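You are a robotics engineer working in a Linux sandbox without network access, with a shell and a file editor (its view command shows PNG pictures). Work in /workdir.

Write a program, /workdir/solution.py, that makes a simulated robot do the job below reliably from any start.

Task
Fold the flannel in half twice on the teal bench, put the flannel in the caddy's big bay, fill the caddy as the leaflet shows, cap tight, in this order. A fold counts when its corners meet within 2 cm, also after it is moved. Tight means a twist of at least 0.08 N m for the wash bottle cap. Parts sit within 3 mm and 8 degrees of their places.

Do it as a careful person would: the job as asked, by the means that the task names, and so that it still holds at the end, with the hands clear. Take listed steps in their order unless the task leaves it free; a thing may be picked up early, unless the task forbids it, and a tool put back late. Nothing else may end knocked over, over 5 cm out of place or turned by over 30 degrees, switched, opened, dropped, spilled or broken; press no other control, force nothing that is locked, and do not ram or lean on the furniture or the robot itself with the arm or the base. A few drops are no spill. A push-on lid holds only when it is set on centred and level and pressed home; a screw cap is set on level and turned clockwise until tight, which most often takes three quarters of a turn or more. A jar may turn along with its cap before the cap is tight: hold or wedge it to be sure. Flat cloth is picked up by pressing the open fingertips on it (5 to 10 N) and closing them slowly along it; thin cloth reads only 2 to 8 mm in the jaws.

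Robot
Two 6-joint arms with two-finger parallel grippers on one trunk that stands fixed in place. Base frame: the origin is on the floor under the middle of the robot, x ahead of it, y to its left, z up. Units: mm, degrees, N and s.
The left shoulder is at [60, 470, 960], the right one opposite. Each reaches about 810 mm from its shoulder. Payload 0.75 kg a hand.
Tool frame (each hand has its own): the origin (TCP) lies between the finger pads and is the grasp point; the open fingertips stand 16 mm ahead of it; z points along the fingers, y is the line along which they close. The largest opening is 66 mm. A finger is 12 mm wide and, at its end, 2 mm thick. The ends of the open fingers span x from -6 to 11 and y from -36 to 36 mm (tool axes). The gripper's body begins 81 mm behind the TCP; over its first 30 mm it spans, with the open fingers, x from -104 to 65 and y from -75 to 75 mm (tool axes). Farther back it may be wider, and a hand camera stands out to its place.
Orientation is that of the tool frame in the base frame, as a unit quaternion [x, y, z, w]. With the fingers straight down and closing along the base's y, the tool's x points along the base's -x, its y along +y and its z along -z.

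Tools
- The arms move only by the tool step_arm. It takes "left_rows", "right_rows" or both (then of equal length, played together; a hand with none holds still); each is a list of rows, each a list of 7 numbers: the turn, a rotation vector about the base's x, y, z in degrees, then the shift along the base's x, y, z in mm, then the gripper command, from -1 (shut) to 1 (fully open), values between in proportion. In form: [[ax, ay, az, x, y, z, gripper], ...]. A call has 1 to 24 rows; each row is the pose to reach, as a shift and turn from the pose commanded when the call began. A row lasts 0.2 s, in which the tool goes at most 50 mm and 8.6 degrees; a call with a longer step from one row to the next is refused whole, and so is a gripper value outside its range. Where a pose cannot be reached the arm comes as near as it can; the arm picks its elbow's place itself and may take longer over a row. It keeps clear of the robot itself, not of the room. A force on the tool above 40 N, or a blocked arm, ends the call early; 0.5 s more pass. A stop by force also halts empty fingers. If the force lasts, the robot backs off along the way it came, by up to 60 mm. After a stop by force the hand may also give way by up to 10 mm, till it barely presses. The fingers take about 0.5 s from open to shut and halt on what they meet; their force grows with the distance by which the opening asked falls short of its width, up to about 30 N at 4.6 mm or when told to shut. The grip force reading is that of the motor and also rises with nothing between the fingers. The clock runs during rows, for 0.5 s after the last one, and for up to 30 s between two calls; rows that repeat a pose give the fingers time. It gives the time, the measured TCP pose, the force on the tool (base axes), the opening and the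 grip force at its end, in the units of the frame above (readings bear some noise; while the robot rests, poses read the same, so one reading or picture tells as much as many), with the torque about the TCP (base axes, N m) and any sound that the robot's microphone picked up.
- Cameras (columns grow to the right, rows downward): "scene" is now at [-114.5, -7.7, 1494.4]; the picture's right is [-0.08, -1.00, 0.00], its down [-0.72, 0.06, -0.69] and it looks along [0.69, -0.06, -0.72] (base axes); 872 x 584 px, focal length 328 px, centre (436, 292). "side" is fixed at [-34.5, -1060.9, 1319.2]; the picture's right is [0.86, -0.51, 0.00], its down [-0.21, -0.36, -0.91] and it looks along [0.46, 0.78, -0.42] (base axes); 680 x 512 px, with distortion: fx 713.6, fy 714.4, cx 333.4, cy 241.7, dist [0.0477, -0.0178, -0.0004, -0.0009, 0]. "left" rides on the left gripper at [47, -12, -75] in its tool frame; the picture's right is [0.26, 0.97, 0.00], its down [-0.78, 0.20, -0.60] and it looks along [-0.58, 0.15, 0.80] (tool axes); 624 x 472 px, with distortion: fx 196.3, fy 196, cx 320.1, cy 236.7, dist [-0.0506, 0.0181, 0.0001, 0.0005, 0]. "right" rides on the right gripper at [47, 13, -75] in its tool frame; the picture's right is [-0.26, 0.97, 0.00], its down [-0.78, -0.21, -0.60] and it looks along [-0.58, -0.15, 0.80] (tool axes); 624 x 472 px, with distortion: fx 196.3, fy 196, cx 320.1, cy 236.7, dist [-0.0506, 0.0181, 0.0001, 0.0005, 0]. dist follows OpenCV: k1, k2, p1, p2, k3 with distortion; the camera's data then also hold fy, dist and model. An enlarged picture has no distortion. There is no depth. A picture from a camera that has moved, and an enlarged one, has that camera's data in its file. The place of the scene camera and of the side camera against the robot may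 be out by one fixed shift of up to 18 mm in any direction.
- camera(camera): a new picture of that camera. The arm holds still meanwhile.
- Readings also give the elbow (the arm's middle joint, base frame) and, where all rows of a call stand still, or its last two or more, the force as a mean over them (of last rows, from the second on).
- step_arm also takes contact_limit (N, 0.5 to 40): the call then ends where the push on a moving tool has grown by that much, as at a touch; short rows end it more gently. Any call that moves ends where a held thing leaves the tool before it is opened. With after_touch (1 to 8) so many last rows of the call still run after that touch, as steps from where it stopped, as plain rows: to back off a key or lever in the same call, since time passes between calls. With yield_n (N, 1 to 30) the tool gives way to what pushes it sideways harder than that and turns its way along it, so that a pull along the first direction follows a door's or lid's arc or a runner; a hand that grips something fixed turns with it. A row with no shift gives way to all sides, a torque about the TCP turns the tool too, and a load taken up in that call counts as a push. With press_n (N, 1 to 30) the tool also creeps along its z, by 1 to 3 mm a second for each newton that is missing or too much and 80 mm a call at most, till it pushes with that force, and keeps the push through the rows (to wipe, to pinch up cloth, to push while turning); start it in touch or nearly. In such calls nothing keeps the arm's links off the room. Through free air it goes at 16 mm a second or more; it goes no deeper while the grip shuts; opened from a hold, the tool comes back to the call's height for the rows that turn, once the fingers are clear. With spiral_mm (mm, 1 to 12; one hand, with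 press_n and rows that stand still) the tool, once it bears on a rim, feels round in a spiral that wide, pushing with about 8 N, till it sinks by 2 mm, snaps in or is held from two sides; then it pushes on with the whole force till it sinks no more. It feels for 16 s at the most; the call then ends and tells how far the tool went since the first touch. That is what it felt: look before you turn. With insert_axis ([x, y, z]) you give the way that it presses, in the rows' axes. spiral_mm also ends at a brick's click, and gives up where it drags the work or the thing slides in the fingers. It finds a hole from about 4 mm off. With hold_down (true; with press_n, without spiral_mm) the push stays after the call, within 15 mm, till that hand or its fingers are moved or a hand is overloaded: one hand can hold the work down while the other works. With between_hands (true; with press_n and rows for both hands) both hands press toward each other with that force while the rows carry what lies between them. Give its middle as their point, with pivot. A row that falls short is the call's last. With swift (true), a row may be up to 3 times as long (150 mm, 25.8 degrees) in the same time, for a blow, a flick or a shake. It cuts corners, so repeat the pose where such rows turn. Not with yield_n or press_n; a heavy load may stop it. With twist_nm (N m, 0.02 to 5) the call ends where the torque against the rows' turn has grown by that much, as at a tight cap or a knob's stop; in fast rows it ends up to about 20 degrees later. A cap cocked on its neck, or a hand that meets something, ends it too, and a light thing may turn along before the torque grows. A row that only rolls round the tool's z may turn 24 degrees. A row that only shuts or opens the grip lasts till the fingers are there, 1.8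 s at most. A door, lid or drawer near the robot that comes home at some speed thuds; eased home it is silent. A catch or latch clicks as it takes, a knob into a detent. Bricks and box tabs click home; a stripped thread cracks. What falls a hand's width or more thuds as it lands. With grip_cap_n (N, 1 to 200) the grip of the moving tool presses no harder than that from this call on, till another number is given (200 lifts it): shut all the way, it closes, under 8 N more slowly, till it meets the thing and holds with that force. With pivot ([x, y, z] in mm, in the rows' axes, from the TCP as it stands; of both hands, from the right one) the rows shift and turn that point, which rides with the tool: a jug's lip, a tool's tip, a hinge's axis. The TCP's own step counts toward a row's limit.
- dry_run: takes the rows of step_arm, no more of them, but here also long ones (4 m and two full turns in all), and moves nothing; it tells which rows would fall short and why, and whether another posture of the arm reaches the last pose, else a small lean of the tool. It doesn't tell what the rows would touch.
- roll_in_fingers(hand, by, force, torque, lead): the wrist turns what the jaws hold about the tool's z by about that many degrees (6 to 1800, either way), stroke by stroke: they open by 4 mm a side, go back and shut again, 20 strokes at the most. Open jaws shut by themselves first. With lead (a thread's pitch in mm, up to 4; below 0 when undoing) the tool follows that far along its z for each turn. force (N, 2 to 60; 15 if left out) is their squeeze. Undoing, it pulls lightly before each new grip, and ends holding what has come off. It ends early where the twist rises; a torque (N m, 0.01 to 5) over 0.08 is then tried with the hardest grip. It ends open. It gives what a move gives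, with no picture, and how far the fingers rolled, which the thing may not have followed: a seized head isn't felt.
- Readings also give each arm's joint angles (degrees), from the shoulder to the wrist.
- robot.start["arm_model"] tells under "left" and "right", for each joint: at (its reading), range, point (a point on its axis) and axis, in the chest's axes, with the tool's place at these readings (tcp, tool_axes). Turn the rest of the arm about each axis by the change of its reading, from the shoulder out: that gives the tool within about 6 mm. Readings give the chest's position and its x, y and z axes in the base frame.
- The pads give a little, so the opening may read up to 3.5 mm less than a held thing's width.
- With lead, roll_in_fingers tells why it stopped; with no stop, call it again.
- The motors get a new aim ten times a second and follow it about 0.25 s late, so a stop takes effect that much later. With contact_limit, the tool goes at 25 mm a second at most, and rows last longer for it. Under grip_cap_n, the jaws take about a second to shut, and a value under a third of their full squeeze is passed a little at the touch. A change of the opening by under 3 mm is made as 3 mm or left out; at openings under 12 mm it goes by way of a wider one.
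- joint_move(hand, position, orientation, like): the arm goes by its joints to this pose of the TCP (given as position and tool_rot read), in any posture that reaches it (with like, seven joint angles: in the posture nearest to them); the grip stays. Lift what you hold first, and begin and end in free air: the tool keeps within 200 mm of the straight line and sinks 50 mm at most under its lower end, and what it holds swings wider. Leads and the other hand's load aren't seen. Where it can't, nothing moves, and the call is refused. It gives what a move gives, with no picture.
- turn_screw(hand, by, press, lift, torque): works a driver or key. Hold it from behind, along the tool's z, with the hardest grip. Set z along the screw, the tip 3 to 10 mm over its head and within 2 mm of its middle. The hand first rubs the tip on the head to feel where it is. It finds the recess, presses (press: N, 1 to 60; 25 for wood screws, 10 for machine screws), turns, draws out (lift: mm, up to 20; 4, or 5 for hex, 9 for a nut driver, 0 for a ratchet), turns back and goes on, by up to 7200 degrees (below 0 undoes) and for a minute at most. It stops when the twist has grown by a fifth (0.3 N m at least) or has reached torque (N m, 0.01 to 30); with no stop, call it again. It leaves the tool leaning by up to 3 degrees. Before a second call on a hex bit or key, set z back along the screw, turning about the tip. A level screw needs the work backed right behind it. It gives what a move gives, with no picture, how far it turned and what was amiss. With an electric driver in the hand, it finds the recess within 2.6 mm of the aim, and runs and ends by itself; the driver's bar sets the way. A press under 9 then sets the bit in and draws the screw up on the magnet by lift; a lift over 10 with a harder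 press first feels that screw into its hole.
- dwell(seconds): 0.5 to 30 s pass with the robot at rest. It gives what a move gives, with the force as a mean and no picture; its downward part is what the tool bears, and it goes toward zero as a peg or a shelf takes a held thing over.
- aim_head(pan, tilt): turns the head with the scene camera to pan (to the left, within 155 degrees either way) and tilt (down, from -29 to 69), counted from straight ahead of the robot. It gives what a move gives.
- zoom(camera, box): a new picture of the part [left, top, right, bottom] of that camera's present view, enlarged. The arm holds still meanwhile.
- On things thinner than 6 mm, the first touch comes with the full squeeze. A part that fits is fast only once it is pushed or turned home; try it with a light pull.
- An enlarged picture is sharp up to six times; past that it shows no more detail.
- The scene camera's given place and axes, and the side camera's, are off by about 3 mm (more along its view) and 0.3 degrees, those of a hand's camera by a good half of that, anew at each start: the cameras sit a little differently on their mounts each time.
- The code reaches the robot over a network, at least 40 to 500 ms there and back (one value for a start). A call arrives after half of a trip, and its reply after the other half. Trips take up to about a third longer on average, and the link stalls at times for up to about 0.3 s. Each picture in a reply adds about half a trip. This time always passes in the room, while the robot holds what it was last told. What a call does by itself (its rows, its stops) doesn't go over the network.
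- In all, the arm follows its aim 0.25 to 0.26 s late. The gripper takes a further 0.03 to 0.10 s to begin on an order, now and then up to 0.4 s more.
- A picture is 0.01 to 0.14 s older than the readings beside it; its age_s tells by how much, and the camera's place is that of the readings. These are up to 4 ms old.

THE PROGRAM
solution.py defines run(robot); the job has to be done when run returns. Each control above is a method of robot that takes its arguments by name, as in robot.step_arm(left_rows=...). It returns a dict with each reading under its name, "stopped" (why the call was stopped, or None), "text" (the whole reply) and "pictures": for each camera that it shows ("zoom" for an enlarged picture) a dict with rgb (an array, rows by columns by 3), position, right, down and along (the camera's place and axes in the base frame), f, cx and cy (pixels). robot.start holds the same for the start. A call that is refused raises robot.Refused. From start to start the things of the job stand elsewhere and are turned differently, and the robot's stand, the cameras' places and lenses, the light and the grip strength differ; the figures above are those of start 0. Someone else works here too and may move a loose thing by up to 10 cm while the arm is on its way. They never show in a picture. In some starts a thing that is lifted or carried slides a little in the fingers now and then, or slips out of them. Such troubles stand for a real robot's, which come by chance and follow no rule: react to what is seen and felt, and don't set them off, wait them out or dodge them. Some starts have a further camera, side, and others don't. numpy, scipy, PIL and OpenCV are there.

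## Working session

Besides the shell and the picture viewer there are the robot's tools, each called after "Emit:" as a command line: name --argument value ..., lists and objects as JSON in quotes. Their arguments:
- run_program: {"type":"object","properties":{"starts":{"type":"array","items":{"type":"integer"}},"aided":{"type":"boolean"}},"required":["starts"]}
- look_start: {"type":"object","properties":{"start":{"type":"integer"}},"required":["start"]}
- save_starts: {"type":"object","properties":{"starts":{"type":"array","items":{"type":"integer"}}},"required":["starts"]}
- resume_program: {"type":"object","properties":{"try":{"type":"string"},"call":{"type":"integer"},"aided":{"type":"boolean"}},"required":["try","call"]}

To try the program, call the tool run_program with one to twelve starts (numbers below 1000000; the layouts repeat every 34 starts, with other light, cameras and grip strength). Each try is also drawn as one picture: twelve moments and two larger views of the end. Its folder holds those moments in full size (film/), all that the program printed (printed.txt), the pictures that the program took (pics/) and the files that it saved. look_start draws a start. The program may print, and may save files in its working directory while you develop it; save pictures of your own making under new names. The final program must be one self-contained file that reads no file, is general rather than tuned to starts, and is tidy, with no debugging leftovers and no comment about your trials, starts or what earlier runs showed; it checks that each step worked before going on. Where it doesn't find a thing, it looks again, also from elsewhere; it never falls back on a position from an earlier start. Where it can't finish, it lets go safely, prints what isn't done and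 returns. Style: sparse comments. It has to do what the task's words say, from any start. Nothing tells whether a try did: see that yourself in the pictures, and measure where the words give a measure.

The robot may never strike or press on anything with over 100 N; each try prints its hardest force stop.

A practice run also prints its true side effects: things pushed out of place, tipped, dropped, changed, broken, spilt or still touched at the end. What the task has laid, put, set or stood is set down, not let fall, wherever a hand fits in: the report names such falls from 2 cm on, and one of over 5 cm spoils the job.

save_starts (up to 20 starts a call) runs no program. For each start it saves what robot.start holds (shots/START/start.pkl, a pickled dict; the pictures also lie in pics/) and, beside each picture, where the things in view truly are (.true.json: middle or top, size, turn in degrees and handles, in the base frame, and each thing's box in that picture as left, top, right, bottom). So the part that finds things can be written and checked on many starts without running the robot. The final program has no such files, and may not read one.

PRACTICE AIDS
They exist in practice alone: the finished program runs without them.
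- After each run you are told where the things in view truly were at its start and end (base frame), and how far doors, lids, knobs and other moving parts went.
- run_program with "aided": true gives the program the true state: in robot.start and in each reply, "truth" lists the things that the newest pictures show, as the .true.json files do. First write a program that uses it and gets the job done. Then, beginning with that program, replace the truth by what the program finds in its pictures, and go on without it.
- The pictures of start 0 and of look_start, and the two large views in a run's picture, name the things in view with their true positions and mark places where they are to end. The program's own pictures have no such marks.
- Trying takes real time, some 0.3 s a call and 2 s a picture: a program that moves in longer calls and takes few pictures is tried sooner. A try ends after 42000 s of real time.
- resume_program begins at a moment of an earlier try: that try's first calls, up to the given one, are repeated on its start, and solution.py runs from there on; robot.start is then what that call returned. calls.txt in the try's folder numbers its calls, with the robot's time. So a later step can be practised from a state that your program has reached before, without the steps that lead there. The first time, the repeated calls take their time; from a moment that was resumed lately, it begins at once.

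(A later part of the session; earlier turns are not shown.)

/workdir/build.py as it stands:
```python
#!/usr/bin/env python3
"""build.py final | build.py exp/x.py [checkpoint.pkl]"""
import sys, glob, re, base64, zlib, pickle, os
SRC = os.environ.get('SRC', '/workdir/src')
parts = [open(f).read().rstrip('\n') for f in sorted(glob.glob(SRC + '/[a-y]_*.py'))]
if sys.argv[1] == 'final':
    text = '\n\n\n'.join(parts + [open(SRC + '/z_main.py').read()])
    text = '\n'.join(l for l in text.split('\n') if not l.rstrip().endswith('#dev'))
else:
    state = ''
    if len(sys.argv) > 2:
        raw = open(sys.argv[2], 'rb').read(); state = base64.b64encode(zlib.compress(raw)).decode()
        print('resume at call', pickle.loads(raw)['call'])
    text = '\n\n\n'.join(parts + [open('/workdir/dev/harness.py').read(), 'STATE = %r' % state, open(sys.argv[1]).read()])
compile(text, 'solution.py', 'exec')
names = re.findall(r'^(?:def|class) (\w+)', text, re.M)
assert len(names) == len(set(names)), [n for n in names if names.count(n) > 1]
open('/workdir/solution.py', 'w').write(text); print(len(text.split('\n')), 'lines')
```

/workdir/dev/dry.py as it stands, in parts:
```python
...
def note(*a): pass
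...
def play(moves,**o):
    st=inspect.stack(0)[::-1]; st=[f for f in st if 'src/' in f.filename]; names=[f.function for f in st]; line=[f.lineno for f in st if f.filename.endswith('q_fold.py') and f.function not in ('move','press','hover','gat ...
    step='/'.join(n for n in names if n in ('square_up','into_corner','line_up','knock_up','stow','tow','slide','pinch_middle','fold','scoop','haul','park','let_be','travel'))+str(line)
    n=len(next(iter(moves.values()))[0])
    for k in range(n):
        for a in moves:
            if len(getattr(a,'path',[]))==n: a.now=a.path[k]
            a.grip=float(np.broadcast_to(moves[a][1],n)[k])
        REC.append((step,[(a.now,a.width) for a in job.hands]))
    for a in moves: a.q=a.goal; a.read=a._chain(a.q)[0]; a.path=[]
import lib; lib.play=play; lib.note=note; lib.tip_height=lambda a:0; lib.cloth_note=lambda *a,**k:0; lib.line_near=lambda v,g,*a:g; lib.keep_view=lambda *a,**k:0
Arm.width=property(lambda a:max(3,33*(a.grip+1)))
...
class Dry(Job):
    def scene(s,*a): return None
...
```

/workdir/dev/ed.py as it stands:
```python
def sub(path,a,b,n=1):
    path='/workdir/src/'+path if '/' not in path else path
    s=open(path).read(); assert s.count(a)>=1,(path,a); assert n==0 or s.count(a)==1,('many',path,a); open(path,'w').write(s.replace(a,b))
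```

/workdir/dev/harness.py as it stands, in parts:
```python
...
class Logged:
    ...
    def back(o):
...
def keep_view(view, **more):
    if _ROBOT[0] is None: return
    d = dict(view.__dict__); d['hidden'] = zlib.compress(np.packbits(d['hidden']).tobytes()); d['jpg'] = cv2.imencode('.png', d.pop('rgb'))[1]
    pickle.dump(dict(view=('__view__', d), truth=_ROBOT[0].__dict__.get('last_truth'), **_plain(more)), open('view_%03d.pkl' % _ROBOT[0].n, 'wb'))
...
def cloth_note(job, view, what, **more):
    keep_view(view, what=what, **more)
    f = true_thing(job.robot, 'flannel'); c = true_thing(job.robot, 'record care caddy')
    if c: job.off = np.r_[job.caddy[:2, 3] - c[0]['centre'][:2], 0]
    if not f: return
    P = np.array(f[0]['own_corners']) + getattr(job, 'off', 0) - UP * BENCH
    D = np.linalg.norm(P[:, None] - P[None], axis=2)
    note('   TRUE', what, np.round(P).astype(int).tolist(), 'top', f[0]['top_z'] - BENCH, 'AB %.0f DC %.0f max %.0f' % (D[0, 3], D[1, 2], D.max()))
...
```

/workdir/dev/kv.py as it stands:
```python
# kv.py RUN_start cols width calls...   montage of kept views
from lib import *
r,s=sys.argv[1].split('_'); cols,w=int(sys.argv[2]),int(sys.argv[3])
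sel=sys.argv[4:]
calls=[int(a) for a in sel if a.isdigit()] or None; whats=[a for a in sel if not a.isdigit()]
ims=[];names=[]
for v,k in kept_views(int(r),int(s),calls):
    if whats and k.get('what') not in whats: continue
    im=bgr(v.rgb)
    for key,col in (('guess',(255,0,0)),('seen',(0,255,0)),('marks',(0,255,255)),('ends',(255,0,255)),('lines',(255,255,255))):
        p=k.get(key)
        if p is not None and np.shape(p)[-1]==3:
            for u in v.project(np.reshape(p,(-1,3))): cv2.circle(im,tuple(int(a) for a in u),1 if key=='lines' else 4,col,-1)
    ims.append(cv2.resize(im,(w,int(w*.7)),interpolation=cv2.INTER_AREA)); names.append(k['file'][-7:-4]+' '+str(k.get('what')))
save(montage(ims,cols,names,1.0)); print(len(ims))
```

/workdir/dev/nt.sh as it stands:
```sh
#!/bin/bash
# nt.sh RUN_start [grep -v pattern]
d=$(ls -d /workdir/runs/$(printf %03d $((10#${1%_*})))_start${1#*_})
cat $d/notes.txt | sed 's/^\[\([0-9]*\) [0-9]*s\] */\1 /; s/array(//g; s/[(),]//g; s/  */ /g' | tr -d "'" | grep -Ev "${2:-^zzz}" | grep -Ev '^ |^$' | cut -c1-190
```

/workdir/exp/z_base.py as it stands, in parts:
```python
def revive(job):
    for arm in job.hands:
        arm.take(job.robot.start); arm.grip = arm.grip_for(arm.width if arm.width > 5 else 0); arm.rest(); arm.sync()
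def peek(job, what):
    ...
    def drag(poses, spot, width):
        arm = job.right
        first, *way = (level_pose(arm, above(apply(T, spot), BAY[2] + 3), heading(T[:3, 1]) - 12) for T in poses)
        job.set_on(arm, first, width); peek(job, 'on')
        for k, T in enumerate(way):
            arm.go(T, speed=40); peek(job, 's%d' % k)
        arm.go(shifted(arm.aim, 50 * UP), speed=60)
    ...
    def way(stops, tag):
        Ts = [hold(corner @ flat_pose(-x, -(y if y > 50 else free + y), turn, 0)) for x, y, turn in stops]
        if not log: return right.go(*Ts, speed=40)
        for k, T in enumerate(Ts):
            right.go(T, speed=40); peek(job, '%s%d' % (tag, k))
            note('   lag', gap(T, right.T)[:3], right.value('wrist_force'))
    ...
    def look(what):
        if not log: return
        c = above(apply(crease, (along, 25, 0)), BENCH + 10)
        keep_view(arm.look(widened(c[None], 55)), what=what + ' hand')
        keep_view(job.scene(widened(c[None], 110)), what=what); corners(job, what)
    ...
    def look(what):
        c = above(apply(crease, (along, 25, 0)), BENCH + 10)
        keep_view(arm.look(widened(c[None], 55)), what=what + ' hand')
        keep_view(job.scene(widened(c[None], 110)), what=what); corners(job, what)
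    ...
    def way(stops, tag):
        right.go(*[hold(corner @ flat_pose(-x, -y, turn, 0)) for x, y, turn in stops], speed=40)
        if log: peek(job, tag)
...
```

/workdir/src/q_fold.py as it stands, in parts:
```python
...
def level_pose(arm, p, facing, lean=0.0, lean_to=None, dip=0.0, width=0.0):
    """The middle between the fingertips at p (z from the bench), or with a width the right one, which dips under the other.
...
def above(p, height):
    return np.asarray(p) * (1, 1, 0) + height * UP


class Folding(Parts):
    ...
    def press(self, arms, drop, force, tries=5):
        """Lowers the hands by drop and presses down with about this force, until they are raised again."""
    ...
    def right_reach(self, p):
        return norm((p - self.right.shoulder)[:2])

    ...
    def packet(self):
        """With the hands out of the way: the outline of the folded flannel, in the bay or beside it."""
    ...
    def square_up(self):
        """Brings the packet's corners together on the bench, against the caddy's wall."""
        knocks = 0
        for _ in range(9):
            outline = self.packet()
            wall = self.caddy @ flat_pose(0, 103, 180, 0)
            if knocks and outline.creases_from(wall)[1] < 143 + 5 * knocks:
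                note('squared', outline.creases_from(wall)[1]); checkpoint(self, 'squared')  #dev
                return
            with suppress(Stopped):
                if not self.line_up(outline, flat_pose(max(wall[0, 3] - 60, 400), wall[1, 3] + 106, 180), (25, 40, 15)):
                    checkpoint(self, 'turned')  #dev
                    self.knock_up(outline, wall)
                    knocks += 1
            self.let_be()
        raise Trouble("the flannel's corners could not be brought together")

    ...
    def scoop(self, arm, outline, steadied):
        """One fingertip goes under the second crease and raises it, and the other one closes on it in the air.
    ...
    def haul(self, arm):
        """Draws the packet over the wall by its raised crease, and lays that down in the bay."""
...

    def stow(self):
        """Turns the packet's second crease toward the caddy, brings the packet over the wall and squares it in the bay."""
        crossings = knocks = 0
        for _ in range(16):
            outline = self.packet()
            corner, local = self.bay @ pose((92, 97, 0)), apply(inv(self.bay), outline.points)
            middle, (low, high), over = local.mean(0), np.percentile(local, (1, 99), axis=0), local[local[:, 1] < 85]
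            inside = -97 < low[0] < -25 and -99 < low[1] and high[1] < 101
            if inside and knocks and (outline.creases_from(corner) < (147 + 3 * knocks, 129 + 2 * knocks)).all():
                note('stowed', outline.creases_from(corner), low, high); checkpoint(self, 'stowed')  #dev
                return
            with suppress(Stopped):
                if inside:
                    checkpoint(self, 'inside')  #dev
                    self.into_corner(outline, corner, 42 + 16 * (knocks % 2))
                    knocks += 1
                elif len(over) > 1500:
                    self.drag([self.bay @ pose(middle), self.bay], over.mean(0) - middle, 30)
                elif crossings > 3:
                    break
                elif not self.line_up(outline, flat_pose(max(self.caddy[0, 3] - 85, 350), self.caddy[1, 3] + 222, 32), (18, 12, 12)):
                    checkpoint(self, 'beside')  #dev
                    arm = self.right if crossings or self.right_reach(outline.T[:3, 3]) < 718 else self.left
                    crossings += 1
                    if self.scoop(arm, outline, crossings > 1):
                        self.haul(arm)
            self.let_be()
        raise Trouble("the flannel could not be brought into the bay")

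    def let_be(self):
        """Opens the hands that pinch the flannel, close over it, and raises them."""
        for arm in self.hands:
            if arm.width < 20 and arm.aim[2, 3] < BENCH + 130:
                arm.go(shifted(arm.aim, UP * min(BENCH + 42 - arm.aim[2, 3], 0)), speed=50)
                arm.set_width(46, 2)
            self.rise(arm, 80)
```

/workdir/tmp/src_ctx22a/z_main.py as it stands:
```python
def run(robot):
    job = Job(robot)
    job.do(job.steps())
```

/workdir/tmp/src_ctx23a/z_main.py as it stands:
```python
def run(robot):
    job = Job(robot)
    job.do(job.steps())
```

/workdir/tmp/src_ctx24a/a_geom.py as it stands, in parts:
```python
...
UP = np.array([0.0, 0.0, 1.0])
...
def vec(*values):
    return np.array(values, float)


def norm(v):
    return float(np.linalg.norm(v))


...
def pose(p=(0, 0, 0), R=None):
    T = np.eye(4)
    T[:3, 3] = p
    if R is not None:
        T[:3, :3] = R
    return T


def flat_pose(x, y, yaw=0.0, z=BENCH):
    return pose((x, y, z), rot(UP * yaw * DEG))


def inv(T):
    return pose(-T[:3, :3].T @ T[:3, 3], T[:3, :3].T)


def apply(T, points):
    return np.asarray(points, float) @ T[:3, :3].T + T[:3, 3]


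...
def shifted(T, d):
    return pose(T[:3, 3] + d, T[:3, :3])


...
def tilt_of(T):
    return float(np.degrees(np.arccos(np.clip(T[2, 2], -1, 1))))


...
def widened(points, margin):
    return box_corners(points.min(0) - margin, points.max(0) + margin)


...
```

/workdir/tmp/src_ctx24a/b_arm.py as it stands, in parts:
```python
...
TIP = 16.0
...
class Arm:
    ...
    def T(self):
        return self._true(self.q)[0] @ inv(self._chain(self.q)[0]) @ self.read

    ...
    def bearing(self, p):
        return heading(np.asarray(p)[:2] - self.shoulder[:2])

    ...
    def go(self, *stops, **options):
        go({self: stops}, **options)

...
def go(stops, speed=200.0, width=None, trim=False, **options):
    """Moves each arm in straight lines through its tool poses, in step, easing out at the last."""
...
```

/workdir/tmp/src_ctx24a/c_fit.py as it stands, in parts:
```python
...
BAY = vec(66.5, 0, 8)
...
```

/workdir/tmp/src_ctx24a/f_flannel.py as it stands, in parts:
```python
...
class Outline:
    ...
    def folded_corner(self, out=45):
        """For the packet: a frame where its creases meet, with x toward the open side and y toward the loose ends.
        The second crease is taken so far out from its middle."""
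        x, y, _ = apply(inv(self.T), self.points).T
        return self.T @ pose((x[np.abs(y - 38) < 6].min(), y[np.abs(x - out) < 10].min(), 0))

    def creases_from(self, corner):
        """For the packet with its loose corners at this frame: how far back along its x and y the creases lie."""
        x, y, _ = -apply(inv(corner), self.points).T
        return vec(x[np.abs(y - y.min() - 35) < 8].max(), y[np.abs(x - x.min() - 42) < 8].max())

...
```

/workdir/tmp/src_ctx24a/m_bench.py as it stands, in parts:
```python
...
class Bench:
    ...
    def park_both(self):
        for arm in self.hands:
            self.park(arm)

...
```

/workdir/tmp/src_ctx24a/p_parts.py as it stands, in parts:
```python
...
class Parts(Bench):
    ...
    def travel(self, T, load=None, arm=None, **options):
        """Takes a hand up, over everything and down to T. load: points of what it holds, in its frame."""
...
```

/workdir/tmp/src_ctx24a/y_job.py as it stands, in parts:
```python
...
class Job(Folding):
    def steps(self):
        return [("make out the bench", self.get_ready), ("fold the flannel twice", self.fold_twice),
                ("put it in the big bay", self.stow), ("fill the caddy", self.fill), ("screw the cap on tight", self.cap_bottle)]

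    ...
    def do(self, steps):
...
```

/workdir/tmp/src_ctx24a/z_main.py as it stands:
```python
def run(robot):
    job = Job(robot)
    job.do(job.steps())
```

Emit:
resume_program --try "184_start1035" --call 230 --aided true

```text
start 1035: the program ran to its end; ended at 635 s after 36 calls; force stops 0; side effects: none; picture: runs/204_start1035/film.png
truly, at the start (base frame, mm): flannel middle [414.0, 344.0, 741.0], its own corners [[254.0, 497.0, 741.0], [261.0, 195.0, 741.0], [565.0, 197.0, 741.0], [557.0, 499.0, 743.0]], 100% lying open; teal bench top [570.0, 130.0, 740.0], turned -90.0 degrees; caddy's big bay top [501.0, -20.0, 748.0], turned -90.0 degrees; velvet record brush middle [275.0, -199.0, 758.0], turned -90.0 degrees; record wash bottle middle [458.0, -365.0, 780.0], turned -154.0 degrees; record weight middle [426.0, -211.0, 758.0], turned -7.0 degrees; spindle adapter middle [407.0, -293.0, 749.0], turned -106.0 degrees; spindle adapter middle [500.0, -294.0, 749.0], turned 142.0 degrees; stylus brush middle [687.0, -267.0, 760.0], turned -93.0 degrees; wash bottle cap middle [323.0, -340.0, 749.0], turned 97.0 degrees; record care caddy middle [435.0, -20.0, 761.0], turned -90.0 degrees; brush stand middle [545.0, -185.0, 749.0], turned 180.0 degrees
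truly, at the end (base frame, mm): flannel middle [523.0, 18.0, 757.0], its own corners [[594.0, 62.0, 749.0], [593.0, 76.0, 752.0], [593.0, 76.0, 750.0], [584.0, 76.0, 749.0]], 23% lying open; teal bench top [570.0, 130.0, 740.0], turned -90.0 degrees; caddy's big bay top [502.0, -19.0, 748.0], turned -90.0 degrees; velvet record brush middle [275.0, -199.0, 758.0], turned -90.0 degrees; record wash bottle middle [458.0, -365.0, 780.0], turned -154.0 degrees; record weight middle [426.0, -211.0, 758.0], turned -7.0 degrees; spindle adapter middle [407.0, -293.0, 749.0], turned -106.0 degrees; spindle adapter middle [500.0, -294.0, 749.0], turned 142.0 degrees; stylus brush middle [687.0, -267.0, 760.0], turned -93.0 degrees; wash bottle cap middle [323.0, -340.0, 749.0], turned 97.0 degrees
```

```bash
cd /workdir/dev && ./nt.sh 204_1035 'settle|follow|TRUE|press'; python3 kv.py 204_1035 6 310 placed ruck lifted deep last end
```

```text
34 packet [[-50.0 82.0] [-84.0 -61.0] [68.0 -102.0] [85.0 45.0]] [165.4 154.61] -12.60 45.00
35 PEEK start [[0 -84 2] [-14 -60 1] [-3 -52 1] [-2 -64 4]] top 34.00 max 32
35 free 159.53
43 PEEK placed [[-1 -25 1] [-13 -3 2] [-3 -1 1] [-1 -1 17]] top 28.00 max 29
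46 guard tip 34.69 [-25.85 -18.92 6.18]
48 PEEK lifted [[-1 -22 1] [-13 -2 1] [-3 -1 2] [-1 -1 9]] top 28.00 max 23
50 PEEK deep [[-1 -21 1] [-13 -2 1] [-3 -1 2] [-3 -4 6]] top 34.00 max 22
52 PEEK last [[-1 -16 1] [-11 -3 1] [-2 -1 1] [-1 -1 7]] top 32.00 max 16
55 guard tip 34.92 [-24.94 -17.56 6.5 ]
57 PEEK lifted [[-1 -17 1] [-11 -2 1] [-1 -1 2] [-1 -1 3]] top 32.00 max 18
66 packet [[-50.0 92.0] [-52.0 -18.0] [100.0 -35.0] [93.0 95.0]] [161.2 136.84] -0.75 45.00
67 PEEK end [[0 -16 1] [-10 -2 1] [-1 -2 2] [-1 -2 4]] top 32.00 max 17
67 [128.91 120.1 ]
67 END wall 194.74 cpu 1.71
6
```

View /workdir/tmp/a.png

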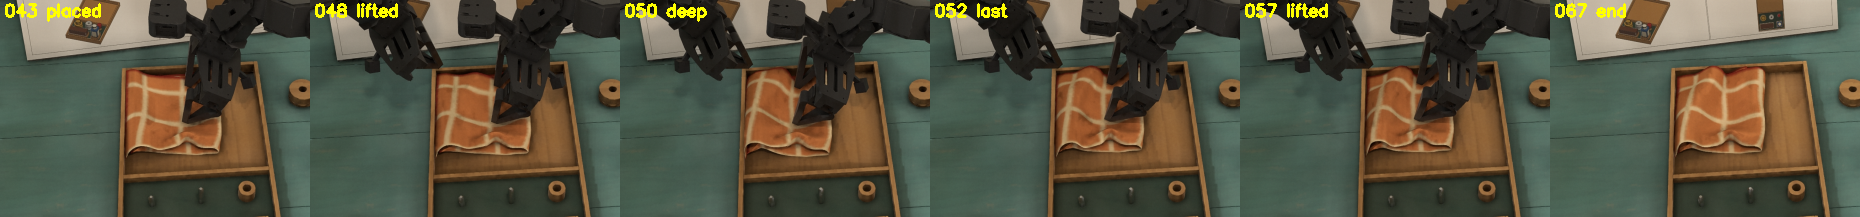

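```bash
cd /workdir/dev; for r in 186 188 189 190 191; do echo == $r; ./nt.sh ${r}_1035 'settle|follow|TRUE|press|packet|END' | cut -c1-110; done; tail -22 ../runs/190_start1035/solution.py | grep -v STATE | cut -c1-170
```

```text
== 186
35 PEEK start [[0 -84 2] [-14 -60 1] [-3 -52 1] [-2 -64 4]] top 34.00 max 32
35 knock 145.53 -168.30 -157.24
39 PEEK on [[0 -83 2] [-13 -58 1] [-2 -50 1] [-2 -62 4]] top 29.00 max 33
41 PEEK s0 [[-14 -57 1] [-35 -35 1] [-25 -25 1] [-23 -36 4]] top 29.00 max 34
43 PEEK s1 [[-1 -45 1] [-14 -27 1] [-3 -16 1] [-1 -26 3]] top 29.00 max 29
45 PEEK s2 [[-1 -47 1] [-14 -30 1] [-4 -20 1] [-1 -31 4]] top 29.00 max 27
47 PEEK s3 [[-1 -5 1] [-15 -3 2] [-6 -1 1] [-9 11 14]] top 32.00 max 22
49 PEEK s4 [[-1 -20 1] [-19 -3 2] [-9 -1 1] [-8 -1 16]] top 29.00 max 25
51 PEEK s5 [[-1 -19 1] [-14 -3 1] [-5 -1 1] [-2 -1 16]] top 29.00 max 23
53 PEEK s6 [[-1 -14 1] [-14 -3 1] [-5 -1 2] [-4 5 20]] top 28.00 max 27
58 PEEK end [[-1 -14 1] [-14 -3 1] [-5 -1 2] [-4 5 20]] top 28.00 max 27
== 188
35 PEEK start [[0 -84 2] [-14 -60 1] [-3 -52 1] [-2 -64 4]] top 34.00 max 32
40 PEEK on [[0 -83 2] [-14 -59 1] [-3 -51 1] [-2 -61 3]] top 28.00 max 32
42 PEEK s0 [[-14 -58 1] [-34 -36 1] [-25 -26 1] [-22 -36 4]] top 28.00 max 34
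44 PEEK s1 [[-14 -32 1] [-36 -12 1] [-28 -1 1] [-25 -9 3]] top 28.00 max 34
46 PEEK s2 [[-14 -22 1] [-36 -4 4] [-27 -1 1] [-26 -1 15]] top 28.00 max 29
48 PEEK s3 [[-15 -10 1] [-37 -3 1] [-28 -1 1] [-26 -1 15]] top 33.00 max 23
50 PEEK s4 [[-21 -17 1] [-44 -3 1] [-34 -1 1] [-33 -1 13]] top 28.00 max 27
52 PEEK s5 [[0 -13 1] [-18 -3 1] [-9 -1 1] [-7 -1 11]] top 28.00 max 21
54 PEEK s6 [[-1 -10 1] [-18 -3 1] [-9 -1 2] [-8 -1 12]] top 28.00 max 18
59 PEEK end [[-1 -10 1] [-19 -3 1] [-9 -1 1] [-8 -1 12]] top 29.00 max 19
== 189
35 PEEK start [[-1 -14 1] [-14 -3 1] [-5 -1 2] [-4 5 20]] top 28.00 max 27
35 lean 56.50
40 PEEK pat [[-1 -13 1] [-14 -2 1] [-5 -1 1] [-3 2 19]] top 27.00 max 24
45 PEEK patted [[-1 -13 1] [-14 -3 2] [-5 -1 1] [-3 7 17]] top 28.00 max 26
49 PEEK on [[-1 -13 1] [-14 -2 2] [-5 -1 1] [-3 7 17]] top 27.00 max 26
51 PEEK s0 [[-1 -7 1] [-12 -4 1] [-5 -1 1] [-6 14 10]] top 38.00 max 23
53 PEEK s1 [[-1 -7 1] [-13 -3 1] [-5 -1 1] [-6 14 11]] top 35.00 max 24
58 PEEK end [[-1 -7 1] [-13 -3 1] [-5 -1 1] [-5 12 13]] top 34.00 max 23
== 190
35 PEEK start [[-1 -13 1] [-14 -3 2] [-5 -1 1] [-3 7 17]] top 28.00 max 26
40 PEEK on [[-1 -13 1] [-14 -3 2] [-5 -1 1] [-2 6 17]] top 30.00 max 25
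42 PEEK s0 [[-1 -13 1] [-14 -2 2] [-5 -1 1] [-2 7 17]] top 30.00 max 26
44 PEEK s1 [[-1 -13 1] [-14 -3 2] [-5 -1 1] [-2 7 17]] top 30.00 max 26
46 PEEK s2 [[-1 -6 1] [-14 -3 1] [-5 -1 1] [-4 11 15]] top 31.00 max 22
48 PEEK s3 [[-1 -1 3] [-13 -3 4] [-5 -1 1] [-3 11 15]] top 40.00 max 20
50 PEEK s4 [[-1 -1 3] [-13 -3 4] [-5 -1 1] [-3 12 14]] top 40.00 max 21
55 PEEK end [[-1 -1 3] [-13 -3 4] [-5 -1 1] [-3 10 16]] top 40.00 max 20
== 191
35 PEEK start [[-1 -13 1] [-14 -3 2] [-5 -1 1] [-3 7 17]] top 28.00 max 26
41 PEEK on [[-1 -13 1] [-14 -3 2] [-5 -1 1] [-3 9 17]] top 27.00 max 27
43 PEEK s0 [[-1 -30 1] [-17 -13 1] [-8 -2 1] [-4 -10 6]] top 26.00 max 29
45 PEEK s1 [[-1 -37 1] [-17 -20 1] [-8 -9 1] [-4 -17 6]] top 26.00 max 29
47 PEEK s2 [[-1 -26 1] [-16 -5 1] [-7 -1 1] [-3 -2 15]] top 25.00 max 28
49 PEEK s3 [[-1 -12 1] [-16 -3 1] [-7 -1 1] [-3 -1 16]] top 29.00 max 20
51 PEEK s4 [[-1 -8 1] [-16 -3 1] [-7 -1 1] [-5 13 17]] top 34.00 max 27
56 PEEK end [[-1 -8 1] [-16 -3 1] [-7 -1 1] [-5 11 20]] top 30.00 max 27
    if b: job.tb = np.array(b[0]['top']) + (92, 97, 0)
    if f:
        P = np.array(f[0]['own_corners']) - job.tb
        note('PEEK', what, np.round(P[[0, 3, 2, 1]]).astype(int).tolist(), 'top', f[0]['top_z'] - 748, 'max %.0f' % np.linalg.norm(P[:, None] - P[None], axis=2).max())
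def logged_drag(job):
    def drag(poses, spot, width):
        arm = job.right
        first, *way = (level_pose(arm, above(apply(T, spot), BAY[2] + 3), heading(T[:3, 1]) - 12) for T in poses)
        job.set_on(arm, first, width); peek(job, 'on')
        for k, T in enumerate(way):
            arm.go(T, speed=40); peek(job, 's%d' % k)
        arm.go(shifted(arm.aim, 50 * UP), speed=60)
    job.drag = drag
def experiment(job):
    revive(job); logged_drag(job)
    outline = job.packet(); peek(job, 'start')
    corner = job.bay @ pose((92, 97, 0))
    start = outline.folded_corner()
    free = apply(inv(start), outline.points)[:, 1].max() + 14
    stops = ((140, 135, 0), (140, 143, 0), (140, 125, 1), (140, 111, 2), (137, SQUARED, 1))
    job.drag([start] + [corner @ flat_pose(-x, -y, turn, 0) for x, y, turn in stops], (78, 30, 0), 66)
    job.let_be(); job.packet(); peek(job, 'end')
```

```bash
cd /workdir && cat >> exp/z_base.py <<'F'
def wipe(job, x=-22, arm=None, way=((-4, 45), (-6, 26), (-16, 14), (-20, 8))):
    corner = job.bay @ pose((92, 97, 0))
    arm = arm or min(job.hands, key=lambda arm: norm(apply(corner, (x, 10, 0)) - arm.shoulder))
    def at(y, z):
        p = above(apply(corner, (x, y, 0)), BAY[2] + z)
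        return level_pose(arm, p, arm.bearing(p), 10)
    job.travel(at(*way[0]), arm=arm, width=0)
    arm.go(at(way[0][0], 36), speed=40, trim=True)
    arm.go(*(at(*s) for s in way[1:]), speed=40, trim=True)
    job.press([arm], 5, 2, 1)
    note('wipe tip', arm.side, 180 - tilt_of(arm.T), apply(inv(corner) @ arm.T, (4, 0, TIP)) - (0, 0, BAY[2]))
    peek(job, 'wiped')
    arm.go(shifted(arm.aim, 50 * UP), speed=60)
F
cat > dev/vw.sh <<'F'
#!/bin/bash
# vw.sh CK 'ARGS' LAST
cd /workdir
cat > /tmp/x.py <<G
def experiment(job):
    revive(job)
    outline = job.packet(); peek(job, 'start')
    corner = job.bay @ pose((92, 97, 0))
    start = outline.folded_corner()
    free = apply(inv(start), outline.points)[:, 1].max() + 14
    stops = ((172, free, 0), (132, free, -2), (146, free, -1), (146, 111, 2), (146, 132, 0), (128, 132, -2), (137, ${3:-111}, 1))
    job.drag([start] + [corner @ flat_pose(-x, -y, turn, 0) for x, y, turn in stops], (78, 42, 0), 66)
    job.let_be(); job.park_both(); peek(job, 'placed')
    wipe(job, $2)
    job.let_be(); outline = job.packet(); peek(job, 'end'); note(outline.creases_from(corner))
G
cat exp/z_base.py /tmp/x.py > exp/z1.py; ./build.py exp/z1.py runs/$1
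F
chmod +x dev/vw.sh; dev/vw.sh 185_start1035/ck_cal.pkl ''
```

```text
resume at call 31
2482 lines
```

Emit:
resume_program --try "184_start1035" --call 230 --aided true

```text
start 1035: the program ran to its end; ended at 622 s after 28 calls; force stops 0; side effects: none; picture: runs/205_start1035/film.png
truly, at the start (base frame, mm): flannel middle [414.0, 344.0, 741.0], its own corners [[254.0, 497.0, 741.0], [261.0, 195.0, 741.0], [565.0, 197.0, 741.0], [557.0, 499.0, 743.0]], 100% lying open; teal bench top [570.0, 130.0, 740.0], turned -90.0 degrees; caddy's big bay top [501.0, -20.0, 748.0], turned -90.0 degrees; velvet record brush middle [275.0, -199.0, 758.0], turned -90.0 degrees; record wash bottle middle [458.0, -365.0, 780.0], turned -154.0 degrees; record weight middle [426.0, -211.0, 758.0], turned -7.0 degrees; spindle adapter middle [407.0, -293.0, 749.0], turned -106.0 degrees; spindle adapter middle [500.0, -294.0, 749.0], turned 142.0 degrees; stylus brush middle [687.0, -267.0, 760.0], turned -93.0 degrees; wash bottle cap middle [323.0, -340.0, 749.0], turned 97.0 degrees; record care caddy middle [435.0, -20.0, 761.0], turned -90.0 degrees; brush stand middle [545.0, -185.0, 749.0], turned 180.0 degrees
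truly, at the end (base frame, mm): flannel middle [520.0, 12.0, 755.0], its own corners [[593.0, 65.0, 749.0], [587.0, 75.0, 752.0], [589.0, 78.0, 750.0], [580.0, 78.0, 749.0]], 26% lying open; teal bench top [570.0, 130.0, 740.0], turned -90.0 degrees; caddy's big bay top [502.0, -18.0, 748.0], turned -90.0 degrees; velvet record brush middle [275.0, -199.0, 758.0], turned -90.0 degrees; record wash bottle middle [458.0, -365.0, 780.0], turned -154.0 degrees; record weight middle [426.0, -211.0, 758.0], turned -7.0 degrees; spindle adapter middle [407.0, -293.0, 749.0], turned -106.0 degrees; spindle adapter middle [500.0, -294.0, 749.0], turned 142.0 degrees; stylus brush middle [687.0, -267.0, 760.0], turned -93.0 degrees; wash bottle cap middle [323.0, -340.0, 749.0], turned 97.0 degrees
```

```bash
cd /workdir/dev && ./nt.sh 205_1035 'settle|follow|TRUE|press'; python3 kv.py 205_1035 3 480 placed wiped end
```

```text
34 packet [[-50.0 82.0] [-84.0 -61.0] [68.0 -102.0] [85.0 45.0]] [165.4 154.61] -12.60 45.00
35 PEEK start [[0 -84 2] [-14 -60 1] [-3 -52 1] [-2 -64 4]] top 34.00 max 32
46 PEEK placed [[-1 -14 1] [-10 -3 1] [-2 -1 1] [-1 -1 14]] top 30.00 max 18
50 wipe tip left 21.63 [-20.08 -20.78 8.53]
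51 PEEK wiped [[-1 -14 1] [-9 -6 1] [-1 -3 3] [-1 -10 4]] top 29.00 max 11
58 packet [[-64.0 95.0] [-52.0 -33.0] [98.0 -44.0] [85.0 96.0]] [170. 145.] 2.02 45.00
59 PEEK end [[-1 -14 1] [-14 -1 1] [-5 -1 2] [-7 -4 4]] top 29.00 max 18
59 [133.91 129.1 ]
59 END wall 116.36 cpu 1.69
3
```

View /workdir/tmp/a.png

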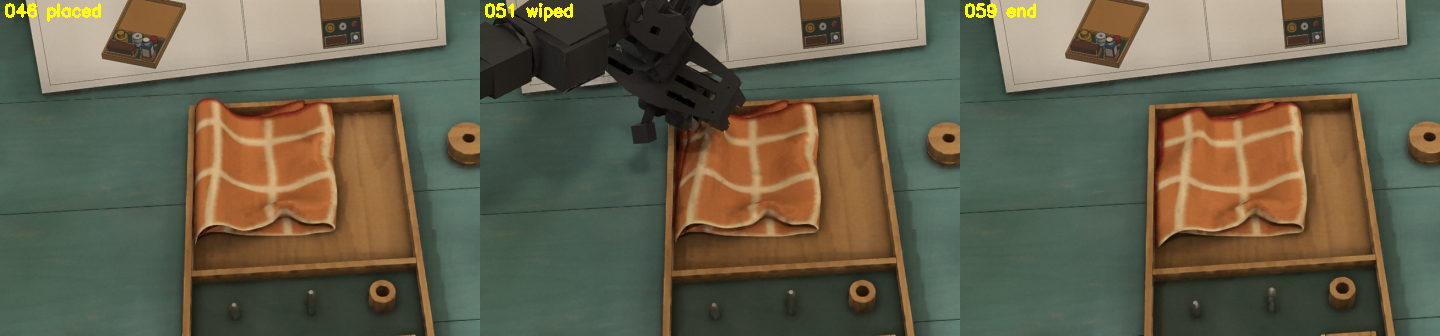

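```bash
cd /workdir/dev && cat > /tmp/e.py <<'F'
from ed import sub
sub('q_fold.py', '''    def stow(self):
''', '''    def stroke_down(self, corner):
        """The nearer hand strokes the packet's corners down the wall, and any ruck away from them."""
        arm = self.left if corner[1, 3] > -10 else self.right
        points = [above(apply(corner, (-24, -y, 0)), BAY[2] + z) for y, z in ((4, 45), (4, 36), (6, 26), (16, 14), (21, 8))]
        first, second, *way = (level_pose(arm, p, arm.bearing(p), 10) for p in points)
        self.park_both()
        cloth_note(self, self.scene(widened(corner[None, :3, 3] - vec(60, 50, 0), 100)), 'knocked')  #dev
        self.travel(first, arm=arm, width=0)
        arm.go(second, speed=40, trim=True)
        arm.go(*way, speed=40, trim=True)
        self.press([arm], 5, 2, 1)
        note('  stroked', arm.side, 180 - tilt_of(arm.T), apply(inv(corner) @ arm.T, (4, 0, TIP)) - (0, 0, BAY[2]))  #dev
        arm.go(shifted(arm.aim, 50 * UP), speed=60)

    def stow(self):
''')
sub('q_fold.py', '''                    knocks += 1
                elif len(over)''', '''                    self.stroke_down(corner)
                    knocks += 1
                elif len(over)''')
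F
python3 - < /tmp/e.py; sed -i "s/'into_corner','line_up'/'into_corner','stroke_down','line_up'/; s/lib.tip_height=lambda a:0;/lib.tip_height=lambda a:0; lib.tilt_of=getattr(lib,'tilt_of',lambda T:0);/" dry.py; ONLY=stroke_down python3 dry.py 2>&1 | tail -30; grep -n "def travel" -A32 ../src/p_parts.py
```

```text
0 [435.0, -70.0]
     stow/stroke_down[394] {'Lcaddy': 2}
1 [435.0, -20.0]
2 [435.0, -120.0]
3 [485.0, -70.0]
     stow/stroke_down[394] {'Lcaddy': 1}
5 [535.0, -170.0]
7 [385.0, -70.0]
8 [485.0, -170.0]
14 [435.0, -170.0]
27 [485.0, -120.0]
198:    def travel(self, T, load=None, arm=None, **options):
199-        """Takes a hand up, over everything and down to T. load: points of what it holds, in its frame."""
200-        arm = arm or self.right
201-        arm.sync()
202-        points = hand_points(arm.width) if load is None else np.r_[hand_points(arm.width), load]
203-        solids = self.solids() + [Solid(flat_pose(0, 0), 2000, 2000, -100, 20 if load is not None else 85)]
204-        for height in range(0, 260, 10):
205-            ends = [arm.raised(end, height) for end in (arm.aim, T)]
206-            way = arm.arc(*ends, 25)
207-            if clearance(way, points, solids).min() >= 14:
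208-                break
209-        arm.go(ends[0], *arm.arc(*ends)[1:], T, **options)
210-
211-    # Handling
212-
213-    def still_fits(self, part, G, doubt):
214-        """Brings the part's pose up to date from close by. Returns whether the planned grasp of it is still good."""
215-        planned, part.T = part.T, self.closely(part, doubt)
216-        if part.T is None or norm(gap(part.T, planned) * vec(1, 1, 0, 0, 0, 40)) > 15:
217-            return False
218-        return self.right.stretch(part.T @ G) < 0
219-
220-    def pick(self, part, target, near=None):
221-        """Takes a part so that it can be brought to the target. The load is then: part, pose in the hand, hold."""
222-        arm = self.right
223-        for _ in range(6):
224-            if part.T is None and not self.search([part], near):
225-                raise Trouble(f"the {part.name} was not found")
226-            ways = self.grasps(part)
227-            if not ways:
228-                near, part.T = part.T[:3, 3], None
229-                continue
230-            cost, G, hold = min(((cost + min(self.placings(part, inv(G), hold[1], target)[0], 100), G, hold)
```

```bash
cd /workdir && cat > dev/vo.sh <<'F'
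#!/bin/bash
cd /workdir
cat > /tmp/x.py <<G
def experiment(job):
    revive(job); peek(job, 'start')
    $2
    job.do(job.steps()[2:3]); peek(job, 'end')
G
cat exp/z_base.py /tmp/x.py > exp/z1.py; ./build.py exp/z1.py runs/$1
F
chmod +x dev/vo.sh; grep -n zoom runs/184_start1035/calls.txt | sed -n 14,20p | tr '\n' ' '; head -3 runs/189_start1035/calls.txt; dev/vo.sh 185_start1042/ck_cal.pkl
```

```text
111:111 261.0 s zoom 112:112 261.6 s zoom 115:115 269.9 s zoom 121:121 281.8 s zoom 133:133 315.5 s zoom 134:134 316.1 s zoom 153:153 364.0 s zoom 1 1.0 s joint_move
2 4.3 s step_arm
3 5.4 s joint_move
resume at call 31
2490 lines
```

Emit:
resume_program --try "184_start1042" --call 235 --aided true

```text
start 1042: the program ran to its end; ended at 756 s after 118 calls; force stops 0; side effects: none; picture: runs/206_start1042/film.png
truly, at the start (base frame, mm): flannel middle [457.0, 353.0, 741.0], its own corners [[275.0, 479.0, 741.0], [329.0, 183.0, 741.0], [629.0, 231.0, 741.0], [575.0, 528.0, 743.0]], 100% lying open; teal bench top [570.0, 130.0, 740.0], turned -90.0 degrees; caddy's big bay top [501.0, -20.0, 748.0], turned -90.0 degrees; velvet record brush middle [435.0, -164.0, 758.0], turned -8.0 degrees; record wash bottle middle [445.0, -243.0, 780.0], turned -81.0 degrees; record weight middle [620.0, -204.0, 758.0], turned 111.0 degrees; spindle adapter middle [417.0, -315.0, 749.0], turned 29.0 degrees; spindle adapter middle [609.0, -391.0, 749.0], turned 157.0 degrees; stylus brush middle [498.0, -343.0, 760.0], turned 39.0 degrees; wash bottle cap middle [339.0, -261.0, 749.0], turned 100.0 degrees; brush stand middle [545.0, -185.0, 749.0], turned 180.0 degrees; record care caddy middle [435.0, -20.0, 761.0], turned -90.0 degrees
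truly, at the end (base frame, mm): flannel middle [529.0, 22.0, 755.0], its own corners [[594.0, 73.0, 749.0], [591.0, 83.0, 758.0], [594.0, 83.0, 749.0], [594.0, 79.0, 751.0]], 22% lying open; teal bench top [570.0, 130.0, 740.0], turned -90.0 degrees; caddy's big bay top [504.0, -14.0, 748.0], turned -89.0 degrees; velvet record brush middle [435.0, -164.0, 758.0], turned -8.0 degrees; record wash bottle middle [445.0, -243.0, 780.0], turned -81.0 degrees; record weight middle [620.0, -204.0, 758.0], turned 111.0 degrees; spindle adapter middle [417.0, -315.0, 749.0], turned 29.0 degrees; spindle adapter middle [609.0, -391.0, 749.0], turned 157.0 degrees; stylus brush middle [498.0, -343.0, 760.0], turned 39.0 degrees; wash bottle cap middle [339.0, -261.0, 749.0], turned 100.0 degrees
```

```bash
cd /workdir/dev && ./nt.sh 206_1042 'settle|follow|press|CHECK' | cut -c1-150
```

```text
34 PEEK start [[-24 -25 1] [-36 -26 3] [-42 -2 1] [-52 -18 4]] top 29.00 max 29
35 packet [[-74.0 67.0] [-53.0 -72.0] [87.0 -63.0] [45.0 95.0]] [151.6 165.72] 10.20 45.00
35 TRUE packet [[569 52 9] [541 59 12] [551 75 9] [557 51 11]] top 37.00 AB 12 DC 19 max 29
35 knock 159.52 -149.06 -182.11
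41 TRUE dragged [[594 80 9] [577 103 42] [587 80 9] [589 79 14]] top 57.00 AB 7 DC 41 max 44
45 TRUE knocked [[594 79 9] [579 84 47] [587 80 9] [589 79 13]] top 53.00 AB 6 DC 39 max 41
49 stroked left 19.12 [-23.48 -21.15 5.95]
56 packet [[-54.0 91.0] [-41.0 -25.0] [100.0 -36.0] [97.0 97.0]] [160. 141.] 1.48 45.00
56 TRUE packet [[594 81 9] [581 72 28] [587 82 12] [588 81 11]] top 48.00 AB 6 DC 20 max 25
61 TRUE dragged [[572 51 9] [546 64 13] [559 81 9] [564 51 11]] top 39.00 AB 8 DC 22 max 33
65 packet [[-77.0 81.0] [-66.0 -59.0] [82.0 -64.0] [53.0 96.0]] [155.51 164.83] 5.25 45.00
65 TRUE packet [[572 51 9] [547 63 12] [559 81 9] [564 51 11]] top 38.00 AB 8 DC 22 max 33
65 knock 156.05 -157.42 -165.36
71 TRUE dragged [[594 76 9] [588 87 45] [593 82 9] [594 80 12]] top 54.00 AB 5 DC 37 max 38
75 TRUE knocked [[594 76 9] [588 79 39] [593 82 9] [594 80 12]] top 53.00 AB 5 DC 31 max 31
79 stroked left 19.35 [-23.57 -21.96 6.53]
86 packet [[-44.0 98.0] [-42.0 -22.0] [101.0 -37.0] [101.0 92.0]] [161.46 139.06] -1.60 45.00
86 TRUE packet [[595 78 9] [588 79 25] [595 84 11] [595 82 12]] top 48.00 AB 5 DC 16 max 17
92 TRUE dragged [[572 44 9] [557 56 25] [567 56 9] [569 47 11]] top 47.00 AB 5 DC 19 max 25
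96 packet [[-73.0 78.0] [-72.0 -56.0] [73.0 -71.0] [71.0 62.0]] [157.91 147.81] -2.06 45.00
96 TRUE packet [[572 43 9] [557 57 24] [567 56 9] [569 47 11]] top 45.00 AB 5 DC 18 max 25
96 knock 136.14 -171.16 -152.12
102 TRUE dragged [[595 79 9] [588 97 25] [595 84 9] [595 83 11]] top 48.00 AB 4 DC 22 max 25
106 TRUE knocked [[595 79 9] [588 96 25] [595 84 9] [595 83 11]] top 48.00 AB 4 DC 21 max 24
110 stroked left 18.68 [-24.02 -24.37 7.13]
117 packet [[-49.0 96.0] [-38.0 -24.0] [101.0 -37.0] [100.0 96.0]] [158. 140.] 0.74 45.00
117 TRUE packet [[596 80 9] [593 79 27] [594 85 11] [595 84 11]] top 41.00 AB 5 DC 17 max 18
124 TRUE dragged [[572 49 9] [566 55 28] [567 60 9] [569 52 11]] top 35.00 AB 5 DC 20 max 21
128 packet [[-80.0 74.0] [-67.0 -57.0] [80.0 -67.0] [76.0 67.0]] [170.56 139.88] 0.81 45.00
128 TRUE packet [[571 48 9] [566 55 28] [566 60 9] [569 51 11]] top 35.00 AB 4 DC 20 max 21
128 knock 134.40 -166.24 -153.75
133 TRUE dragged [[596 74 9] [596 85 17] [596 84 9] [596 81 12]] top 38.00 AB 8 DC 8 max 14
137 TRUE knocked [[596 75 9] [595 85 18] [596 85 9] [596 81 11]] top 38.00 AB 6 DC 9 max 13
141 stroked left 18.53 [-23.8 -22.45 7.23]
148 packet [[-48.0 97.0] [-39.0 -24.0] [102.0 -39.0] [101.0 92.0]] [155.11 140.37] 0.21 45.00
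148 TRUE packet [[595 77 9] [592 87 18] [595 87 9] [595 83 11]] top 38.00 AB 6 DC 9 max 14
148 stowed [137.76 122.04] [-43.74 -31.82 0. ] [103.64 96.83 0. ]
149 PEEK end [[-2 -10 1] [-2 -4 3] [-2 0 1] [-5 0 10]] top 30.00 max 14
149 END wall 457.57 cpu 6.93
```

```bash
cd /workdir/dev && cat kc.py | head -20; python3 kc.py 5 370 206_1042:35,45,56,65,75,86,96,106,117,148
```

```text
# kc.py cols width RUN_start:call,call ... : kept scene views cropped about the orange blob
from lib import *
cols,w=int(sys.argv[1]),int(sys.argv[2]); ims=[];names=[]
import re,ast
for a in sys.argv[3:]:
    rs,sel=a.split(':'); r,s=rs.split('_'); calls=[int(x) for x in sel.split(',')]
    T={int(m[1]):np.array(ast.literal_eval(m[2]),float) for m in re.finditer(r'\[(\d+) \d+s\] +TRUE \w+ (\[\[.*\]\])',open('/workdir/runs/%03d_start%s/notes.txt'%(int(r),s)).read())}
    for v,k in kept_views(int(r),int(s),calls):
        n=int(k['file'][-7:-4]); im=bgr(v.rgb)
        m=(redness(v)>0.62).astype(np.uint8); m=cv2.morphologyEx(cv2.morphologyEx(m,cv2.MORPH_OPEN,np.ones((7,7))),cv2.MORPH_CLOSE,np.ones((25,25)))
        _,lab,st,c=cv2.connectedComponentsWithStats(m); j=1+st[1:,4].argmax(); x,y,W,H=st[j,:4]; h=int(max(W,H*1.2)*.62); cx,cy=x+W//2,y+H//2
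        ims.append(cv2.resize(cv2.getRectSubPix(im,(2*h,int(1.6*h)),(float(cx),float(cy))),(w,int(w*.8)),interpolation=cv2.INTER_CUBIC)); names.append(rs+' %d %s'%(n,k.get('what')))
save(montage(ims,cols,names,1.0)); print(len(ims))
10
```

View /workdir/tmp/a.png

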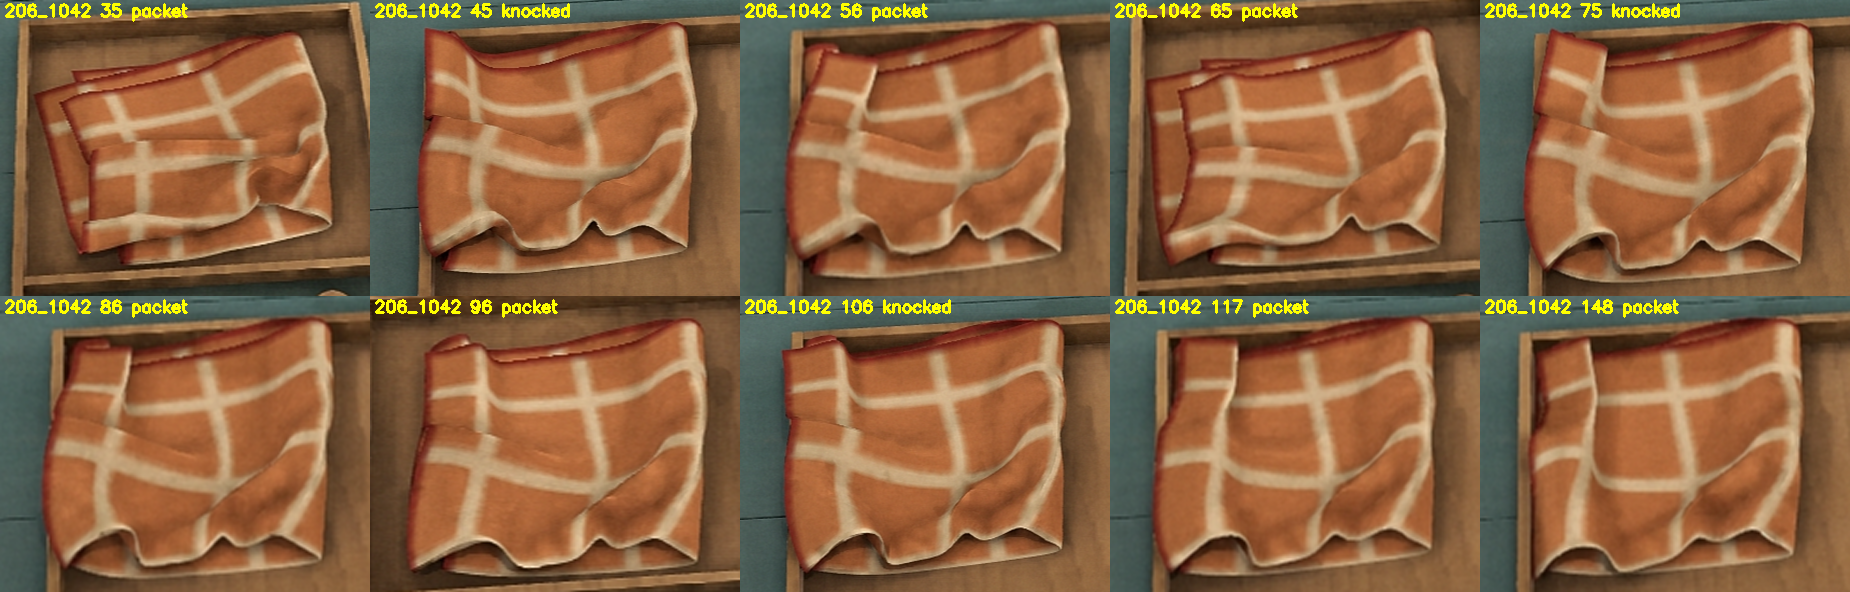

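```bash
cd /workdir
diff -r src tmp/src_ctx24a | head -80; ls runs | tail -3
```

```text
diff -r src/q_fold.py tmp/src_ctx24a/q_fold.py
336c336
<     def scoop(self, arm, outline, steadied):
---
>     def scoop(self, arm, outline):
338c338
<         If steadied, the left hand keeps the packet from giving way. Returns whether the crease is held."""
---
>         Returns whether the crease is held."""
345,346d344
<         if steadied:
<             self.set_on(self.left, tip_pose(self.left, above(apply(crease, (68, 118, 0)), 4), lean=46), 0, 3)
352,353d349
<         if steadied:
<             self.rise(self.left, 80)
384,397d379
<     def stroke_down(self, corner):
<         """The nearer hand strokes the packet's corners down the wall, and any ruck away from them."""
<         arm = self.left if corner[1, 3] > -10 else self.right
<         points = [above(apply(corner, (-24, -y, 0)), BAY[2] + z) for y, z in ((4, 45), (4, 36), (6, 26), (16, 14), (21, 8))]
<         first, second, *way = (level_pose(arm, p, arm.bearing(p), 10) for p in points)
<         self.park_both()
<         cloth_note(self, self.scene(widened(corner[None, :3, 3] - vec(60, 50, 0), 100)), 'knocked')  #dev
<         self.travel(first, arm=arm, width=0)
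<         arm.go(second, speed=40, trim=True)
<         arm.go(*way, speed=40, trim=True)
<         self.press([arm], 5, 2, 1)
<         note('  stroked', arm.side, 180 - tilt_of(arm.T), apply(inv(corner) @ arm.T, (4, 0, TIP)) - (0, 0, BAY[2]))  #dev
<         arm.go(shifted(arm.aim, 50 * UP), speed=60)
< 
413d394
<                     self.stroke_down(corner)
421d401
<                     arm = self.right if crossings or self.right_reach(outline.T[:3, 3]) < 718 else self.left
423c403,404
<                     if self.scoop(arm, outline, crossings > 1):
---
>                     arm = self.left if self.right_reach(outline.T[:3, 3]) > 718 else self.right
>                     if self.scoop(arm, outline):
204_start1035
205_start1035
206_start1042
```

```bash
cd /workdir && for s in 1042 1035 1038; do grep zoom runs/184_start$s/calls.txt | awk '$1>140 && $1<250 {printf "%s ", $1}'; echo; done; cat > dev/vh.sh <<'F'
#!/bin/bash
cd /workdir
cat > /tmp/x.py <<G
def experiment(job):
    revive(job)
    outline = job.packet()
    arm = job.left if job.right_reach(outline.T[:3, 3]) > 718 and not ${2:-False} else job.right
    note('arm', arm.side)
    if job.scoop(arm, outline, ${2:-False}):
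        keep_view(arm.look(widened(arm.aim[None, :3, 3] - 20 * UP, 50)), what='hand')
        job.haul(arm); job.let_be(); job.packet()
G
cat exp/z_base.py /tmp/x.py > exp/z1.py; ./build.py exp/z1.py runs/$1
F
chmod +x dev/vh.sh; dev/vh.sh 185_start1042/ck_cal.pkl
```

```text
149 168 169 186 204 221 235 246 
153 172 173 190 208 222 230 239 240 242 244 
146 165 178 188 189 191 193 199 205 213 215 217 224 231 233 235 241 247 249 
resume at call 31
2494 lines
```

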